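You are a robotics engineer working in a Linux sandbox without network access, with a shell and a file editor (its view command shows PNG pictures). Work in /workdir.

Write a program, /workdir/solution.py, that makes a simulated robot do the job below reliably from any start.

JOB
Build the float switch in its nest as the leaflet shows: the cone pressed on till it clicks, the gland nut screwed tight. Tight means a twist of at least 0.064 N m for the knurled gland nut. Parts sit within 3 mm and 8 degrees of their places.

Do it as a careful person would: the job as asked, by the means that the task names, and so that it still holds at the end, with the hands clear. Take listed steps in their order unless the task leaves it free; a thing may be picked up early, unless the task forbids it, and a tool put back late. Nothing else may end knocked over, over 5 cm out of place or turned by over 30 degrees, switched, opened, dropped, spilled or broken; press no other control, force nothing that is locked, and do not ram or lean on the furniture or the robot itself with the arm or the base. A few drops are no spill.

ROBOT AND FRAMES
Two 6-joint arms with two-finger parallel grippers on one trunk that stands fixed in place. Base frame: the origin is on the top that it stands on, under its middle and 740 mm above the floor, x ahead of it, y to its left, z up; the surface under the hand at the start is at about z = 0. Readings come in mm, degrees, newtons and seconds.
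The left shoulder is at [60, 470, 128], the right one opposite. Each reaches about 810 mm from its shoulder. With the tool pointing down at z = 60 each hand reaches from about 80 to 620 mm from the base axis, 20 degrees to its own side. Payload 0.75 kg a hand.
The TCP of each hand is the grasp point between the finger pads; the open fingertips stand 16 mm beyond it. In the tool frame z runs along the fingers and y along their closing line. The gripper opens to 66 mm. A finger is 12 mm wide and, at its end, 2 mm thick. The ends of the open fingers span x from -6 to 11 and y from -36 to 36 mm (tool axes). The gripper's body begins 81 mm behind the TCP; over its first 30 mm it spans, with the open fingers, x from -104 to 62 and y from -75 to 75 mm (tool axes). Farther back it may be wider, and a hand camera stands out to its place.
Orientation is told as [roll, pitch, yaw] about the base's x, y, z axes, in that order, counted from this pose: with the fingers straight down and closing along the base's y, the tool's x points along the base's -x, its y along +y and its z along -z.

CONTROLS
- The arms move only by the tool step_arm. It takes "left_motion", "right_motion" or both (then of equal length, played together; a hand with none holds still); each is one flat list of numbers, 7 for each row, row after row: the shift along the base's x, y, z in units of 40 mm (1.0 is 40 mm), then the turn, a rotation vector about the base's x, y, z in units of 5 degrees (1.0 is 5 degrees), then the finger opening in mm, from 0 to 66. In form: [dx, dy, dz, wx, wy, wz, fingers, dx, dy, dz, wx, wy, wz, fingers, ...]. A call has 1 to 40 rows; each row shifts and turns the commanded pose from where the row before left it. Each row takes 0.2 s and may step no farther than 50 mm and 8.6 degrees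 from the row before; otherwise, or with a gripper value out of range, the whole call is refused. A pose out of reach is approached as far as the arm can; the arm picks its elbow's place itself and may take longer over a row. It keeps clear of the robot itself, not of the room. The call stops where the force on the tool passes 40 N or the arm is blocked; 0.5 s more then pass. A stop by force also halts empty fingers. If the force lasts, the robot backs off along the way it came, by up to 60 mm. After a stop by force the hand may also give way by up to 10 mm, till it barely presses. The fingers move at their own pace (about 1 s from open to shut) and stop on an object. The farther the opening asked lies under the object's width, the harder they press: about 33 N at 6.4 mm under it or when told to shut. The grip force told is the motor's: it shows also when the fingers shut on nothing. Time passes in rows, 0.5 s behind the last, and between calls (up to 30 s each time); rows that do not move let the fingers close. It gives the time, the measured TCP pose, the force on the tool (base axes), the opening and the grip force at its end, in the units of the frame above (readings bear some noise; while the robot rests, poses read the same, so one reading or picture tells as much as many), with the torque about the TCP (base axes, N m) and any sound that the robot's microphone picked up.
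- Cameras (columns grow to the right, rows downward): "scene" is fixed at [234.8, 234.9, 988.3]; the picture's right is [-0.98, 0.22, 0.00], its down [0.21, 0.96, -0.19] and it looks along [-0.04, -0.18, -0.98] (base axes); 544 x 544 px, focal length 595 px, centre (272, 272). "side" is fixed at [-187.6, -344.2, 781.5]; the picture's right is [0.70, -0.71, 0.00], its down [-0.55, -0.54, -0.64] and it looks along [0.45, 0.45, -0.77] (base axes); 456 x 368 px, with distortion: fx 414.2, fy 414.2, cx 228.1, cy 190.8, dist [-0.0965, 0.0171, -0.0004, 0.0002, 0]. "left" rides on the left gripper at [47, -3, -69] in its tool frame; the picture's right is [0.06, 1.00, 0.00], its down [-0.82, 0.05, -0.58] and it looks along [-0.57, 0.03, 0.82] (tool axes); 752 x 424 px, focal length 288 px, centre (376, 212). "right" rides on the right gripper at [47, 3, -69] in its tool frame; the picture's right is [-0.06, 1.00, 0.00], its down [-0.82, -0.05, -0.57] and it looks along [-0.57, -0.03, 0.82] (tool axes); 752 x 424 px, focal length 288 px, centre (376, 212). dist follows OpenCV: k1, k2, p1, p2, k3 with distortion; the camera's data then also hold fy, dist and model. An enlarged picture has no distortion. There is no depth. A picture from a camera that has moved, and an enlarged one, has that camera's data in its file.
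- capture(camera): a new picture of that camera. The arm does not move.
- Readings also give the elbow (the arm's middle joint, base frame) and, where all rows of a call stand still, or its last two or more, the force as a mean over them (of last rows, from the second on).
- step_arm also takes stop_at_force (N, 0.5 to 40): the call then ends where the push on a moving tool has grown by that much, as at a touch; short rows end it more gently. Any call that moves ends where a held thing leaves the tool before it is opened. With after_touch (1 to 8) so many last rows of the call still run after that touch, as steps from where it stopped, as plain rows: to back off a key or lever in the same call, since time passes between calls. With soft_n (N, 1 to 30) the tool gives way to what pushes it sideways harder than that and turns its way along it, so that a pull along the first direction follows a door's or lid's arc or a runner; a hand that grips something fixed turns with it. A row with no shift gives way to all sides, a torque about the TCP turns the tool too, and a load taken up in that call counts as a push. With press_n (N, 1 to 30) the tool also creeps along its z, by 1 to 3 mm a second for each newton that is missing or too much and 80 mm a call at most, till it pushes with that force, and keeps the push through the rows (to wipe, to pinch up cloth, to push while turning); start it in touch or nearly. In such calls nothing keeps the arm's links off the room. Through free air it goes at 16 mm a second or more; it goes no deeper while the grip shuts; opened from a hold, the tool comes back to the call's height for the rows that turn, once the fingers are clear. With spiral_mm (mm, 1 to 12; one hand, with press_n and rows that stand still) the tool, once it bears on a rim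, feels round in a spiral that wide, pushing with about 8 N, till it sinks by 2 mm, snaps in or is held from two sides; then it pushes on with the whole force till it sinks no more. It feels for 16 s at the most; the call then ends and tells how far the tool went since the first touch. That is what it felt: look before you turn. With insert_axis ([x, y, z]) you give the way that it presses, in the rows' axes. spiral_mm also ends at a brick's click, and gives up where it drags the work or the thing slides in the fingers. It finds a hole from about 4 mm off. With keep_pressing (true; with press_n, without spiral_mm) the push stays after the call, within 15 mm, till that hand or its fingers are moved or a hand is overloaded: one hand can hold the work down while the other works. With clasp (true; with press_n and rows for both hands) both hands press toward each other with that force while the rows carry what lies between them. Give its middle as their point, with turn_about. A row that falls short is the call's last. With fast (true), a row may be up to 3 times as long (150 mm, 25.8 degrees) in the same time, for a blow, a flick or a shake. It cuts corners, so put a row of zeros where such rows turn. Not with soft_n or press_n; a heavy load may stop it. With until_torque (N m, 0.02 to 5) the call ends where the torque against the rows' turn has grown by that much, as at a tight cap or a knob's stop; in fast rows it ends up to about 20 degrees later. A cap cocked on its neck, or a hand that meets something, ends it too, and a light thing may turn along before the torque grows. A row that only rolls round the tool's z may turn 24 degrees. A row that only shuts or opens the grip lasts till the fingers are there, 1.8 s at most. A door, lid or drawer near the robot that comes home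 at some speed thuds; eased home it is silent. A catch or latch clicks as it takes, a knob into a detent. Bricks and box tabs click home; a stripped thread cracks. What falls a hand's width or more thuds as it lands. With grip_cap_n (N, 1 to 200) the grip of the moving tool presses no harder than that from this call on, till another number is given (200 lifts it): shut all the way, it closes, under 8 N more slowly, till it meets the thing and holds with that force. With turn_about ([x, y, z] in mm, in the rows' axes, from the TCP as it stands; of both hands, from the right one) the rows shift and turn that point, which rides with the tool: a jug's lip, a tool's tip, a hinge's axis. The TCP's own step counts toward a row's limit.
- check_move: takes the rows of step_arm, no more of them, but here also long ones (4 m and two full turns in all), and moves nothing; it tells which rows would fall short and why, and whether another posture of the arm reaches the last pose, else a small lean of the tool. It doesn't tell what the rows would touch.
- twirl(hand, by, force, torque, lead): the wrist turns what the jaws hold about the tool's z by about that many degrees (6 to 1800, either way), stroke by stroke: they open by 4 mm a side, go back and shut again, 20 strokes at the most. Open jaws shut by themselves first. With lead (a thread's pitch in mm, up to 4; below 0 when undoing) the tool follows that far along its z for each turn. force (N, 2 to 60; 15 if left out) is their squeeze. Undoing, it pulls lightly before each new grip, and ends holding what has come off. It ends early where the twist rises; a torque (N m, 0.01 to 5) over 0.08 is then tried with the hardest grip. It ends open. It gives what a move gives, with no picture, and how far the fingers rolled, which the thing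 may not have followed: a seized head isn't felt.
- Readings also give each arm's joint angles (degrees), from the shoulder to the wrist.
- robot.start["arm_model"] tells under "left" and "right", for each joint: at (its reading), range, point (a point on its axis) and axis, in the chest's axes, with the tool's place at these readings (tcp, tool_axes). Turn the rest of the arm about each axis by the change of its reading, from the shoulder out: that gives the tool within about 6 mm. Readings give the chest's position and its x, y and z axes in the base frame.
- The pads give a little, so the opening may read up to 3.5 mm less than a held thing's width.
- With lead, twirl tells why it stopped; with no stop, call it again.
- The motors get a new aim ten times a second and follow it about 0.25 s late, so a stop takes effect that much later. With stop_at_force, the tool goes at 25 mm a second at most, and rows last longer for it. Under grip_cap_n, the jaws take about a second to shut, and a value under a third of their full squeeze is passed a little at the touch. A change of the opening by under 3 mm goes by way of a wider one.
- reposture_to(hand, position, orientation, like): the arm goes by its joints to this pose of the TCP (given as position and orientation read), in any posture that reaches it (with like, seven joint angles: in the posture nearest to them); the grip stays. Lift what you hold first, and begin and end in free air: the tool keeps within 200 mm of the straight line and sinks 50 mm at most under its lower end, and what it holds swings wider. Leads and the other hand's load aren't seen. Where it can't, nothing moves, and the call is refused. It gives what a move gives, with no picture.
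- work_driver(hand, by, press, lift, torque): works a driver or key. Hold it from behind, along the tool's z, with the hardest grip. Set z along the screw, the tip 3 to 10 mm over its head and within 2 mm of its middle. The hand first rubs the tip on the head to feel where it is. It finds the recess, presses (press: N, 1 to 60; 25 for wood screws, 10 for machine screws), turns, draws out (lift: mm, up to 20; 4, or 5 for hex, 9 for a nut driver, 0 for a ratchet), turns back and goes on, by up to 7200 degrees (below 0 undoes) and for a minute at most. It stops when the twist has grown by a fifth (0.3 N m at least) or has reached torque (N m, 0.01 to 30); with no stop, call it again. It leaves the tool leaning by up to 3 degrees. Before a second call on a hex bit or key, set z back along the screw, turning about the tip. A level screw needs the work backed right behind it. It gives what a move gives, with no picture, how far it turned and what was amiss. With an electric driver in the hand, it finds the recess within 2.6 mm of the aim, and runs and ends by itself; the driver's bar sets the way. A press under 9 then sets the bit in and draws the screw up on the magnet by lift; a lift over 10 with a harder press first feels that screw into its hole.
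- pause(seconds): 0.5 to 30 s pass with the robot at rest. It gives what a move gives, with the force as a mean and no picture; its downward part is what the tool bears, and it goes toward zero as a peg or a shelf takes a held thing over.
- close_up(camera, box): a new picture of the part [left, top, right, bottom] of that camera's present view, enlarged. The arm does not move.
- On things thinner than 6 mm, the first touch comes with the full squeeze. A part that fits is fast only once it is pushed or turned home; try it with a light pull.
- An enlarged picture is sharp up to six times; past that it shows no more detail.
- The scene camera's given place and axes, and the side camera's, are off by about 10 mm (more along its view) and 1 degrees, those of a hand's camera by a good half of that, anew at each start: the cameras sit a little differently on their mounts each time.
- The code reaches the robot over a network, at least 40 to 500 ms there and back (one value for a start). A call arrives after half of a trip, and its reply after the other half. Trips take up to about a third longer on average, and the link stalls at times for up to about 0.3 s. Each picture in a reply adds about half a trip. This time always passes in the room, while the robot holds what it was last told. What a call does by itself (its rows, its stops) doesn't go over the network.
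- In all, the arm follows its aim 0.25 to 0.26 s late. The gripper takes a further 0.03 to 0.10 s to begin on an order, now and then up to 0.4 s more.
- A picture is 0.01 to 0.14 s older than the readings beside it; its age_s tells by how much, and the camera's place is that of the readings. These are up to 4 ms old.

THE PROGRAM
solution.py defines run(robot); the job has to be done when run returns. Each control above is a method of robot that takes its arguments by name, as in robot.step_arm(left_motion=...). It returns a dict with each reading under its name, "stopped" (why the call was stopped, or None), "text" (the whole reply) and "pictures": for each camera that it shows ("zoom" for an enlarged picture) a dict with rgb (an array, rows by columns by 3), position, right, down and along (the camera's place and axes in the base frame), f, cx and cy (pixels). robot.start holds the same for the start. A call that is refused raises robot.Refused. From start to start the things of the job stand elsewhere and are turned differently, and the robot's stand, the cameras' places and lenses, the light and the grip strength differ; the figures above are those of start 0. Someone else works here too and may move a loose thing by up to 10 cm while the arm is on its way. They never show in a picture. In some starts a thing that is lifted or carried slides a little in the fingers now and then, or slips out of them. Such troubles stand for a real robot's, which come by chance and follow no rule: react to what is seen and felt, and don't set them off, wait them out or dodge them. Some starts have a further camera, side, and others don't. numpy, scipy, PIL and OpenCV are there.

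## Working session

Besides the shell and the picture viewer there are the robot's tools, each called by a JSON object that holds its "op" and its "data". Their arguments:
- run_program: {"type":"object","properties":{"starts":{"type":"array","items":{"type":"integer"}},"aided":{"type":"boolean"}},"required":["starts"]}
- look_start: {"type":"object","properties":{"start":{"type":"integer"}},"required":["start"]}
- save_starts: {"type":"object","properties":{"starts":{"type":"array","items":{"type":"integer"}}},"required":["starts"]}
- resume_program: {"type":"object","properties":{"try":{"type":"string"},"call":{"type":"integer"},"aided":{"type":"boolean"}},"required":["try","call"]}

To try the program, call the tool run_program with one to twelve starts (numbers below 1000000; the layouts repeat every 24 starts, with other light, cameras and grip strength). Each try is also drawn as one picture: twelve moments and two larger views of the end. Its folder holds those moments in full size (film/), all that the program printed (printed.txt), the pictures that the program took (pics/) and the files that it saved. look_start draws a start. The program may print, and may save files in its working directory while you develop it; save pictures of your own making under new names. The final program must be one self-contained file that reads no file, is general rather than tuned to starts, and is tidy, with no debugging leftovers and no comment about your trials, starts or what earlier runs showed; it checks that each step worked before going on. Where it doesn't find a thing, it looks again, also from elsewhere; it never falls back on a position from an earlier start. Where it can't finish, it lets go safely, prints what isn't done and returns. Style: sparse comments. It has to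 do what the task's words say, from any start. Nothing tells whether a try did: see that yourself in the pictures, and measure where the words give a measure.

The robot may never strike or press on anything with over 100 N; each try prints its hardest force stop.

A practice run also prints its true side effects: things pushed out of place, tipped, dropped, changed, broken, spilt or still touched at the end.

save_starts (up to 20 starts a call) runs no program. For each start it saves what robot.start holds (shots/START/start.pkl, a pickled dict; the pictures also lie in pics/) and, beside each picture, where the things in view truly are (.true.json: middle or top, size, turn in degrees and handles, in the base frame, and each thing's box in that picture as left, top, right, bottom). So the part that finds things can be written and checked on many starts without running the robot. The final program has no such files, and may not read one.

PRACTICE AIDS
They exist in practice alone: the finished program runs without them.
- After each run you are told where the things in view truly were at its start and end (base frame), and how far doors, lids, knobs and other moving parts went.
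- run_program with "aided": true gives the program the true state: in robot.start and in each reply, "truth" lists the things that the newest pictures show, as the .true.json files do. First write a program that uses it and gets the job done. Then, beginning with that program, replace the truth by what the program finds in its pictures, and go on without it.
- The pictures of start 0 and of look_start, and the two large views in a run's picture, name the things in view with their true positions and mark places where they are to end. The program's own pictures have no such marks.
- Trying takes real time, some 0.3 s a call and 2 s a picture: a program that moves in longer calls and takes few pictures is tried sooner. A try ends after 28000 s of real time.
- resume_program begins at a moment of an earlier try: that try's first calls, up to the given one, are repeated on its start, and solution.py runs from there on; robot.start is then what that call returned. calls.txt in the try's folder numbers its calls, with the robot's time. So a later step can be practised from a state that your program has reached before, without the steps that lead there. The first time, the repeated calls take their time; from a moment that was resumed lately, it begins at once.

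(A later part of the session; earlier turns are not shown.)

```bash
cd /workdir; md5sum solution.py plain_075.py; ls dev; wc -l dev/[a-h]_*.py
```

```text
d13e59a2c5aef25720d12abe593f7fd1  solution.py
d13e59a2c5aef25720d12abe593f7fd1  plain_075.py
a_geom.py
b_models.py
build.py
c_fit.py
d_room.py
e1.py
e2.py
e3.py
e4.py
e5.py
e6.py
e_arm.py
ed.py
f_calibrate.py
fits23.pkl
g_bench.py
h_job.py
kin.py
lg.sh
lib.py
n1.py
n10.py
n11.py
n12.py
n13.py
n14.py
n15.py
n16.py
n17.py
n2.py
n3.py
n4.py
n5.py
n6.py
n7.py
n8.py
n9.py
n_base.py
n_lib.py
nl.py
nt.sh
obs23.pkl
play.pkl
play.py
ps.py
rel.py
slides.py
sups.py
t1.py
t10.py
t11.py
t12.py
t13.py
t14.py
t15.py
t16.py
t17.py
t18.py
t19.py
t2.py
t20.py
t21.py
t22.py
t23.py
t24.py
t25.py
t26.py
t27.py
t28.py
t29.py
t3.py
t30.py
t31.py
t32.py
t4.py
t5.py
t6.py
t7.py
t8.py
t9.py
t_fing.py
t_fing2.py
u.py
vs.py
x_base.py
z_debug.py
   225 dev/a_geom.py
    85 dev/b_models.py
   270 dev/c_fit.py
   166 dev/d_room.py
   172 dev/e_arm.py
    83 dev/f_calibrate.py
   323 dev/g_bench.py
   660 dev/h_job.py
  1984 total
```

```bash
cd /workdir; cat dev/c_fit.py; cat dev/d_room.py
```

```text
# ---------------------------------------------------------------- pictures

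def ramp(x, low, high):
    return np.clip((x - low) / (high - low), 0, 1)


class View:
    """A picture with its camera. Colours are scaled so that the bench mat looks the same in any light."""
    MAT = np.array([62.0, 118.0, 86.0])

    def __init__(self, picture, camera=None, gain=None):
        self.camera = camera or self.told_camera(picture)
        self.f = float(picture["f"])
        self.centre = np.array([picture["cx"], picture["cy"]], float) - 0.5
        raw = np.asarray(picture["rgb"], np.float32)
        self.size = np.array(raw.shape[1::-1])
        self.gain = self.mat_gain(raw) if gain is None else gain
        self.image = cv2.GaussianBlur(raw, (0, 0), 0.7) * np.float32(1 if self.gain is None else self.gain)

    @staticmethod
    def told_camera(picture):
        u, _, v = np.linalg.svd(np.column_stack([picture[k] for k in ("right", "down", "along")]))
        return Pose(picture["position"], u @ v)

    @classmethod
    def mat_gain(cls, raw):
        small = cv2.blur(raw, (5, 5))[::4, ::4].reshape(-1, 3)
        green = small[(small[:, 1] > 1.3 * small[:, 0]) & (small[:, 1] > 1.08 * small[:, 2]) & (small[:, 1] > 25)]
        return cls.MAT / np.median(green, 0) if len(green) > 0.15 * len(small) else None

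    def project(self, points):
        local = self.camera.inv()(points)
        return self.centre + self.f * local[..., :2] / np.maximum(local[..., 2:], 1e-3)

    def rays(self, uv):
        xy = (np.asarray(uv, float) - self.centre) / self.f
        return unit(np.concatenate([xy, np.ones_like(xy[..., :1])], -1)) @ self.camera.R.T

    def on_level(self, uv, z):
        rays = self.rays(uv)
        return self.camera.p + rays * (z - self.camera.p[2]) / rays[..., 2:]

    def within(self, uv, margin=0):
        return ((uv >= margin) & (uv <= self.size - 1 - margin)).all(-1)

    def scale(self, point):
        """Pixels per mm at a point."""
        return self.f / max(self.camera.inv()(point)[2], 1.0)

    def sample(self, uv, image=None):
        uv = uv.astype(np.float32)
        return cv2.remap(self.image if image is None else image, uv[..., 0], uv[..., 1], cv2.INTER_LINEAR,
                         borderMode=cv2.BORDER_REPLICATE)


def likeness(colour, rgb):
    """How well (0 to 1) colours fit a colour's name."""
    r, g, b = rgb[..., 0] + 4, rgb[..., 1] + 4, rgb[..., 2] + 4
    if colour == "orange":
        return ramp(r / g, 1.1, 1.35) * ramp(r / b, 1.5, 2.2)
    if colour == "blue":
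        return ramp(b / r, 1.5, 2.0) * ramp(b / g, 1.2, 1.5)
    if colour == "tan":
        return ramp(r / b, 1.3, 1.55) * ramp(r / g, 1.35, 1.22) * ramp(r / g, 0.95, 1.05)
    if colour == "dark":
        return ramp(g - r, 42, 15) * ramp(g, 105, 75) * ramp(b / r, 2.0, 1.6) * ramp(r / b, 1.9, 1.45)
    mat = ramp(g / r, 1.25, 1.55) * ramp(g / b, 1.05, 1.2)
    if colour == "mat":
        return mat
    plain = (1 - mat) * ramp(r / b, 1.9, 1.45) * ramp(b / r, 2.0, 1.55)
    if colour == "black":
        return ramp(g, 85, 55) * np.maximum(plain, ramp(g, 45, 30) * ramp(r / b, 1.9, 1.45) * ramp(b / r, 2.0, 1.55))
    if colour == "white":
        return plain * ramp(g, 90, 150)
    return plain


class Fit:
    def __init__(self, pose, support=0.0, count=0, information=None):
        self.pose, self.support, self.count, self.information = pose, support, count, information


def visible_edges(view, solids, pose, hiders, spacing):
    """Edge points in view: place, pixel, pixel normal, colour, and whether the thing lies on either side."""
    eye = pose.inv()(view.camera.p)
    step = spacing / view.scale(pose.p)
    parts = [solid.edges(eye, step) for solid in solids]
    colours = np.concatenate([[solid.colour] * len(part) for solid, part in zip(solids, parts)])
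    edges = np.vstack(parts)
    points = pose(edges[:, :3])
    uv = view.project(points)
    along = view.project(points + 0.1 * edges[:, 3:6] @ pose.R.T) - uv
    lifted = points + 0.15 * edges[:, 6:] @ pose.R.T - view.camera.p
    far = np.linalg.norm(lifted, axis=1)
    keep = view.within(uv, 3) & (np.linalg.norm(along, axis=1) > 0.02 * view.scale(pose.p))
    keep[keep] = depth_of([(solids, pose), *hiders], view.camera.p, unit(lifted[keep])) > far[keep] - 0.1
    points, uv, colours, far = points[keep], uv[keep], colours[keep], far[keep]
    normal = unit(along[keep][:, ::-1] * [1, -1])
    own, free = [], np.ones(len(uv), bool)
    for side in (-2.0, 2.0):
        rays = view.rays(uv + side * normal)
        own.append(np.isfinite(depth_of([(solids, pose)], view.camera.p, rays)))
        free &= depth_of(hiders, view.camera.p, rays) > far - 1
    return points[free], uv[free], normal[free], colours[free], np.column_stack(own)[free]


def edge_candidates(view, uv, normal, colours, own, reach, best=4):
    """For each edge point the offsets and weights of the likeliest picture edges along its normal."""
    offsets = np.arange(-reach - 3, reach + 4, dtype=float)
    tangent = normal[:, ::-1] * [1, -1]
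    line = uv[:, None] + offsets[:, None] * normal[:, None]
    profile = sum(view.sample(line + k * tangent[:, None]) for k in (-2.4, -0.8, 0.8, 2.4)) / 4
    slope = np.linalg.norm(profile[:, 2:] - profile[:, :-2], axis=2)
    left, mid, right = slope[:, 1:-3], slope[:, 2:-2], slope[:, 3:-1]
    weight = mid ** 2 / (mid ** 2 + 12.0 ** 2) * ((mid >= left) & (mid > right)) * view.within(line[:, 3:-3], 1)
    sides = profile[:, :-6], profile[:, 6:]
    for colour in set(colours):
        rows = colours == colour
        like = [likeness(colour, side[rows]) for side in sides]
        mat = [likeness("mat", side[rows]) for side in sides]
        factor = 0.1 + 0.9 * np.maximum(*like)
        for k in (0, 1):
            factor = factor * np.where(own[rows, k, None], 1 - 0.8 * mat[k], 1 - 0.5 * like[k])
        weight[rows] *= factor
    place = offsets[3:-3] + np.clip((left - right) / (2 * np.minimum(left + right - 2 * mid, -1e-6)), -0.5, 0.5)
    order = np.argsort(-weight, axis=1)[:, :best]
    return np.take_along_axis(place, order, 1), np.take_along_axis(weight, order, 1)


def pixel_jacobian(view, points, normal, origin):
    local = view.camera.inv()(points)
    push = np.column_stack([normal, -(normal * local[:, :2]).sum(1) / local[:, 2]]) * view.f / local[:, 2:]
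    push = push @ view.camera.R.T
    return np.hstack([push, np.cross(points - origin, push)])


def fit(view, solids, guess, spread, hiders=(), tries=40):
    """Fits a shape to the edges in a picture. spread is the guess's doubt: 3 shifts (mm), 3 turns (rad)."""
    spread = np.array(spread, float)
    prior = np.diag(1 / spread ** 2)
    pose, result = guess, Fit(guess)
    random = np.random.default_rng(0)
    for stage in range(4):
        points, uv, normal, colours, own = visible_edges(view, solids, pose, hiders, 5.0)
        if len(uv) < 12:
            return Fit(guess)
        J = pixel_jacobian(view, points, normal, pose.p)
        doubt = np.percentile(np.linalg.norm(J * spread, axis=1), 80)
        reach = int(np.clip(2.2 * doubt, 5, 70)) if stage == 0 else (8, 4, 4)[stage - 1]
        place, weight = edge_candidates(view, uv, normal, colours, own, reach, 6 if stage == 0 else 3)
        back = pose.to(guess)
        steps = np.zeros((tries if stage == 0 else 1, 6))
        steps[1:] = random.normal(size=(len(steps) - 1, 6)) * spread
        outer = (J[:, :, None] * J[:, None]).reshape(-1, 36)
        for width in np.geomspace(max(reach / 5, 1.2), 1.5 if stage == 0 else 0.8, 10 if stage == 0 else 5):
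            miss = place - (steps @ J.T)[:, :, None]
            w = weight * np.exp(-0.5 * (miss / width) ** 2)
            w /= w.sum(2, keepdims=True) + 0.1
            information = (w.sum(2) @ outer).reshape(-1, 6, 6) / (3 * width) ** 2
            pull = (w * place).sum(2) @ J / (3 * width) ** 2 + prior @ back
            steps = np.linalg.solve(information + prior, pull[..., None])[..., 0]
        miss = place - (steps @ J.T)[:, :, None]
        match = (weight * np.exp(-0.5 * (miss / 1.3) ** 2)).max(2)
        k = np.argmax(match.sum(1) - (((steps - back) / spread) ** 2).sum(1))
        pose = pose.moved(steps[k])
        result = Fit(pose, float(match[k].mean()), len(uv), information[k])
    return result


def refit(view, solids, guess, narrow, wide, hiders, enough):
    """Fits a shape close to the guess, unless it clearly fits better farther off."""
    near, far = (fit(view, solids, guess, spread, hiders, 80) for spread in (narrow, wide))

    def merit(found):
        return found.support * min(found.count / (0.9 * near.count + 1), 1)

    for step in np.random.default_rng(0).normal(size=(24, 6)) * wide * [1, 1, 1, 2, 2, 2]:
        if max(near.support, merit(far)) >= enough:
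            break
        far = max(far, fit(view, solids, far.pose.moved(step), wide, hiders, 80), key=merit)
    return far if merit(far) > near.support + 0.1 else near


def locate(view, solids, guess, reach, hiders=()):
    """Slides a shape's coloured silhouette up to reach mm across the picture; gives the best pose and its score."""
    edges = np.vstack([solid.edges(guess.inv()(view.camera.p), 4.0)[:, :3] for solid in solids])
    outline = view.project(guess(edges))
    low, high = outline.min(0), outline.max(0)
    cell = max((high - low).max() / 60, 0.7)
    scale = view.scale(guess.p) / cell
    band, shift = max(2, int(4 * scale)), int(math.ceil(reach * scale))
    pad = band + shift + 1
    u, v = (low[k] + cell * np.arange(-pad, (high - low)[k] / cell + pad) for k in (0, 1))
    grid = np.stack(np.meshgrid(u, v), -1)
    rgb = view.sample(grid, cv2.blur(view.image, (int(cell) | 1,) * 2))
    seen = view.within(grid)
    if hiders:
        seen &= (depth_of(hiders, view.camera.p, view.rays(grid).reshape(-1, 3)) > norm(guess.p - view.camera.p)
                 ).reshape(seen.shape)
    inner = grid[shift:len(v) - shift, shift:len(u) - shift]
    rays = view.rays(inner).reshape(-1, 3)
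    depths = np.array([depth_of([([solid], guess)], view.camera.p, rays).reshape(inner.shape[:2]) for solid in solids])
    body = np.isfinite(depths.min(0))
    rim = ndimage.binary_dilation(body, iterations=band) & ~body

    def total(image, mask):
        return cv2.matchTemplate((image * seen).astype(np.float32), mask.astype(np.float32), cv2.TM_CCORR)

    def area(mask):
        return np.maximum(total(1, mask), 0.4 * mask.sum() + 1e-6)

    like = [likeness(solid.colour, rgb) for solid in solids]
    inside = sum(total(image, body & (depths.argmin(0) == k)) for k, image in enumerate(like)) / area(body)
    score = inside - 0.7 * total(like[0], rim) / area(rim)
    row, column = np.unravel_index(np.argmax(score), score.shape)
    middle = guess(edges.mean(0))
    ray = view.rays(view.project(middle) + cell * np.array([column - shift, row - shift]))
    axis = guess.R[:, 2] if abs(guess.R[:, 2] @ ray) > 0.4 else UP
    spot = view.camera.p + ray * ((middle - view.camera.p) @ axis) / (ray @ axis)
    return guess.shifted(spot - middle), float(score[row, column])


def find_leaflet(view):
    """Searches, coarse to fine, for the face with paper inside its edges and mat outside."""
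    evidence = (likeness("white", view.image) - likeness("mat", view.image)).astype(np.float32)
    across, up = np.linspace(-190, 190, 12), np.linspace(20, 280, 6)
    best = np.zeros(3)
    for reach, step, span, notch, band in ((700, 28, 180, 8, 26), (32, 8, 8, 2, 12), (8, 2, 2, 0.5, 6)):
        inside = [leaflet_face(across, [band]), leaflet_face([band - 210, 210 - band], up),
                  leaflet_face(across[1::3], up[1:4])]
        outside = [leaflet_face(across, [-2 * band]), leaflet_face([-210 - band, 210 + band], up)]
        points = np.vstack(inside + outside)
        signs = np.where(np.arange(len(points)) < sum(map(len, inside)), 1.0, -1.0)
        shifts = np.arange(-reach, reach + 1, step)
        spots = np.stack(np.meshgrid(shifts, shifts, [0]), -1).reshape(-1, 3) + [*best[:2], 0]
        options = []
        for yaw in best[2] + np.arange(-span, span + notch, notch) * DEG:
            uv = view.project(spots[:, None] + upright((0, 0, 0), yaw)(points))
            scores = (view.sample(uv, evidence) * view.within(uv)) @ signs / len(signs)
            options.append((scores.max(), *spots[scores.argmax(), :2], yaw))
        score, *best = max(options)
    return upright((*best[:2], 0), best[2]), score


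def blobs(view, colour, level, inner, outer, blind):
    """Spots on the bench, best first, where a disc or ring of a colour lies with mat around it."""
    cell = 2.5 if outer < 40 else 5.0
    grid = np.stack(np.meshgrid(np.arange(-450, 750, cell), np.arange(-750, 750, cell), [level]), -1)[:, :, 0]
    uv = view.project(grid)
    blur = max(0.4 * cell * view.scale(view.on_level(view.centre, 0)), 0.3)
    rgb = view.sample(uv, cv2.GaussianBlur(view.image, (0, 0), blur))
    seen = (view.within(uv) & (view.sample(uv, blind) == 0)).astype(np.float32)
    like, mat = likeness(colour, rgb), likeness("mat", rgb)
    size = math.ceil((1.3 * outer + 14) / cell)
    r = cell * np.hypot(*np.mgrid[-size:size + 1, -size:size + 1])

    def mean(image, mask):
        mask = mask.astype(np.float32) / mask.sum()
        return cv2.filter2D(image * seen, -1, mask) / np.maximum(cv2.filter2D(seen, -1, mask), 0.6)

    around = (r > 1.3 * outer + 5) & (r <= size * cell)
    score = mean(like, (r >= inner) & (r <= outer)) * (0.2 + 0.8 * mean(mat, around))
    if inner:
        score *= mean(mat, r < inner - 6)
    peaks = (score == ndimage.maximum_filter(score, int(outer / cell) * 2 + 3)) & (score > 0.12)
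    order = np.argsort(-score[peaks])
    return list(zip(grid[peaks][order] * [1, 1, 0], score[peaks][order]))


# ---------------------------------------------------------------- the arms' geometry and the room around them

class Linkage:
    """An arm's geometry. Its joints: bearing, rise, elbow, and the wrist's roll, pitch and roll.

    A stance is a tool pose with a level closing line: bearing and radius from the shoulder, height, roll and lean.
    """
    AXES = np.array([(0, 0, 1), (0, -1, 0), (0, 1, 0), (1, 0, 0), (0, 1, 0), (1, 0, 0)], float)
    FLANGE = np.array([(0, 0, 1), (0, 1, 0), (-1, 0, 0)], float)
    LINKS = np.array([(130, 26, 0, 32), (170, 34, 0, 32), (210, 42, 0, 32), (250, 48, 0, 34), (290, 45, 0, 42),
                      (306, 0, 0, 44), (306, 0, 50, 42), (306, 0, 100, 30), (306, 0, 140, 30), (306, 0, 180, 32),
                      (306, 0, 220, 36), (306, 0, 260, 38)], float)

    def __init__(self, model, chest):
        points = np.array(model["point"]) + chest
        self.shoulder = points[1]
        self.upper, self.fore = norm(points[3] - points[1]), norm(points[5] - points[3])
        self.hand = norm(model["tcp"] + chest - points[5])

    def chain(self, q):
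        """The tool's pose, and each joint's axis and place."""
        R, p, axes, places = np.eye(3), self.shoulder, [], []
        for angle, axis, length in zip(q, self.AXES, (0, self.upper, self.fore, 0, 0, self.hand)):
            axes.append(R @ axis)
            places.append(p)
            R = R @ turn(axis * angle)
            p = p + R[:, 0] * length
        return Pose(p, R @ self.FLANGE), np.array(axes), np.array(places)

    def bends(self, radius, height):
        """Rise and elbow angle that put the wrist at this radius and height from the shoulder."""
        u, f, d = self.upper, self.fore, np.hypot(radius, height)
        rise = np.arctan2(height, radius) + np.arccos(np.clip((u * u + d * d - f * f) / (2 * u * d), -1, 1))
        return rise, np.arccos(np.clip((d * d - u * u - f * f) / (2 * u * f), -1, 1))

    def joints(self, pose):
        x, y, z = pose.p - self.hand * pose.R[:, 2] - self.shoulder
        bearing = math.atan2(y, x)
        rise, elbow = self.bends(math.hypot(x, y), z)
        M = turn((0, rise - elbow, 0)) @ turn(-UP * bearing) @ pose.R @ self.FLANGE.T
        return np.array([bearing, rise, elbow, math.atan2(M[1, 0], -M[2, 0]), math.acos(np.clip(M[0, 0], -1, 1)),
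                         math.atan2(M[0, 1], M[0, 2])])

    def stance(self, pose):
        x, y, _ = pose.p - self.shoulder
        bearing, yaw = math.atan2(y, x), math.atan2(-pose.R[0, 1], pose.R[1, 1])
        return np.array([bearing, math.hypot(x, y), pose.p[2], wrap(yaw - bearing), math.asin(pose.R[2, 0])])

    def tools(self, stances):
        bearing, radius, z, roll, lean = stances.T
        c, s, cl, sl = np.cos(bearing + roll), np.sin(bearing + roll), np.cos(lean), np.sin(lean)
        p = np.column_stack([radius * np.cos(bearing), radius * np.sin(bearing), z]) + [*self.shoulder[:2], 0]
        return p, np.array([[-c * cl, -s, -c * sl], [-s * cl, c, -s * sl], [sl, 0 * c, -cl]]).transpose(2, 0, 1)

    def pose(self, stance):
        return Pose(*(v[0] for v in self.tools(stance[None])))

    def balls(self, stances, hand):
        """Spheres (x, y, z, radius) that cover the arm in each stance, and how far (roughly mm) it is within reach."""
        p, R = self.tools(stances)
        wrist = p - self.hand * R[:, :, 2] - self.shoulder
        radius, outward = np.hypot(*wrist[:, :2].T), unit(wrist * [1, 1, 0])
        rise, elbow = self.bends(radius, wrist[:, 2])
        along, back, fore = (np.cos(a)[:, None] * outward + np.outer(np.sin(a), UP)
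                             for a in (rise, rise + math.pi / 2, rise - elbow))
        links = self.LINKS[:, :3] @ np.stack([along, back, fore], 1) + self.shoulder
        centres = np.concatenate([links, p[:, None] + hand[:, :3] @ R.transpose(0, 2, 1)], 1)
        radii = np.tile(np.r_[self.LINKS[:, 3], hand[:, 3]], (len(p), 1))
        pitch = np.arccos(np.clip((fore * R[:, :, 2]).sum(1), -1, 1))
        leeway = [self.upper + self.fore - 3 - np.linalg.norm(wrist, axis=1), radius - 100,
                  300 * (122 * DEG - pitch), 300 * (pitch - 20 * DEG), 300 * (168 * DEG - abs(stances[:, 3])),
                  300 * (165 * DEG - abs(stances[:, 0]))]
        return np.dstack([centres, radii]).astype(np.float32), np.min(leeway, 0)


def hand_balls(gap):
    body = [(0, 0, -100, 24), (47, 0, -72, 18), (40, 0, -100, 20), (-45, 0, -105, 24), (-85, 0, -108, 26),
            (-115, 0, -115, 30), (0, 0, -140, 42), (0, 0, -195, 48)]
    for side in (-1, 1):
        body += [(0, 30 * side, -100, 24), (0, 60 * side, -100, 22)]
        body += [(x, side * (gap / 2 + y), z, r) for x, y, z, r in
                 ((2.5, 1, 12, 4.5), (2, 3, 3, 7), (1, 7, -10, 11), (-1, 12, -28, 16), (-5, 14, -55, 22))]
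    return np.array(body, float)


def leaflet_face(across, up):
    """Points on the leaflet's printed face, counted from the middle of its bottom edge."""
    across, up = (v.ravel() for v in np.meshgrid(across, up))
    return np.column_stack([across, 0.5 * up - 96.5, np.maximum(0.866 * up, 0)])


LEAFLET = Block("white", np.vstack([leaflet_face([-210, 210], [0, 306]), [(-210, 100, 0), (210, 100, 0)],
                                    [(-210, 62, 265), (210, 62, 265)]]))
POLE = np.array([-4.0, 0, 110]), unit(np.array([-0.335, 0, 1])), 17.0


def post_distance(balls, posts):
    """From each sphere to the nearest of some upright cylinders (x, y, radius, height)."""
    if not len(posts):
        return np.full(balls.shape[:-1], np.inf)
    x, y, radius, height = np.array(posts, np.float32).T
    aside = np.hypot(balls[..., :1] - x, balls[..., 1:2] - y) - radius
    above = balls[..., 2:3] - height
    distance = np.hypot(np.maximum(aside, 0), np.maximum(above, 0)) + np.minimum(np.maximum(aside, above), 0)
    return distance.min(-1) - balls[..., 3]


class Room:
    """What one arm must keep clear of: fixed posts, loose things as posts, the leaflet, the pole and the other arm."""

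    def __init__(self, linkage, hand, fixed, loose, leaflet, other):
        self.linkage, self.hand = linkage, hand
        self.fixed, self.loose, self.leaflet, self.other = fixed, loose, leaflet, other

    def clearance(self, stances):
        """The least distance to anything in each stance. Distances to the small loose things count double."""
        balls, leeway = self.linkage.balls(np.atleast_2d(stances), self.hand)
        centres, radii = balls[..., :3], balls[..., 3]
        foot, axis, radius = POLE
        local = self.leaflet.inv()(centres)
        hand = balls[:, -len(self.hand):]
        distances = [post_distance(hand, self.fixed), 2 * post_distance(hand, self.loose),
                     np.linalg.norm(np.cross(centres - foot, axis), axis=-1) - radius - radii,
                     (local @ LEAFLET.planes[:, :3].T + LEAFLET.planes[:, 3]).max(-1) - radii]
        if len(self.other):
            squares = ((centres ** 2).sum(-1)[..., None] + (self.other[:, :3] ** 2).sum(-1)
                       - 2 * centres @ self.other[:, :3].T)
            distances.append((np.sqrt(np.abs(squares)) - self.other[:, 3]).min(-1) - radii)
        return np.minimum(np.hstack(distances).min(1), 2 * leeway)

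    def route(self, start, goal, comfort):
        """Corner stances from start to goal that keep their distance, and the least clearance on the way."""
        scale = np.array([400, 1, 1, 100, 400.0])
        share = ((np.arange(10) + 0.5) / 10)[:, None]
        random = np.random.default_rng(0)

        def judge(vias):
            corners = np.concatenate([np.tile(start, (len(vias), 1, 1)), vias, np.tile(goal, (len(vias), 1, 1))], 1)
            legs = np.diff(corners, axis=1)
            stances = corners[:, :-1, None] + share * legs[:, :, None]
            clear = self.clearance(stances.reshape(-1, 5)).reshape(stances.shape[:3])
            lack = np.maximum(1 - clear / comfort, 0)
            cost = (1 + 10 * lack ** 2).mean(2) * np.linalg.norm(legs * scale, axis=2)
            return cost.sum(1) + 100 * np.maximum(ends - clear.min((1, 2)), 0), clear.min((1, 2))

        ends = min(0.6 * comfort, *self.clearance([start, goal]))
        best = start + np.array([[1 / 3], [2 / 3]]) * (goal - start)
        cost, clear = judge(best[None])
        if clear[0] >= comfort:
            return [start, goal], clear[0]
        high = np.array([start, goal])
        high[:, 2] = max(start[2], goal[2])
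        for _ in range(3):
            for spread in (140, 140, 90, 60, 40, 25, 15):
                vias = random.normal(size=(60, 2, 5)) * (random.random((60, 2, 5)) < 0.5) * spread / scale
                vias[:30] += best
                vias[30:] += high if spread > 100 else best
                vias[0], vias[30] = best, high
                vias[..., 2] = np.maximum(vias[..., 2], min(start[2], goal[2]))
                cost, clear = judge(vias)
                best = vias[np.argmin(cost)]
            if clear[np.argmin(cost)] > min(ends - 3, 10):
                break
        return [start, *best, goal], clear[np.argmin(cost)]
```

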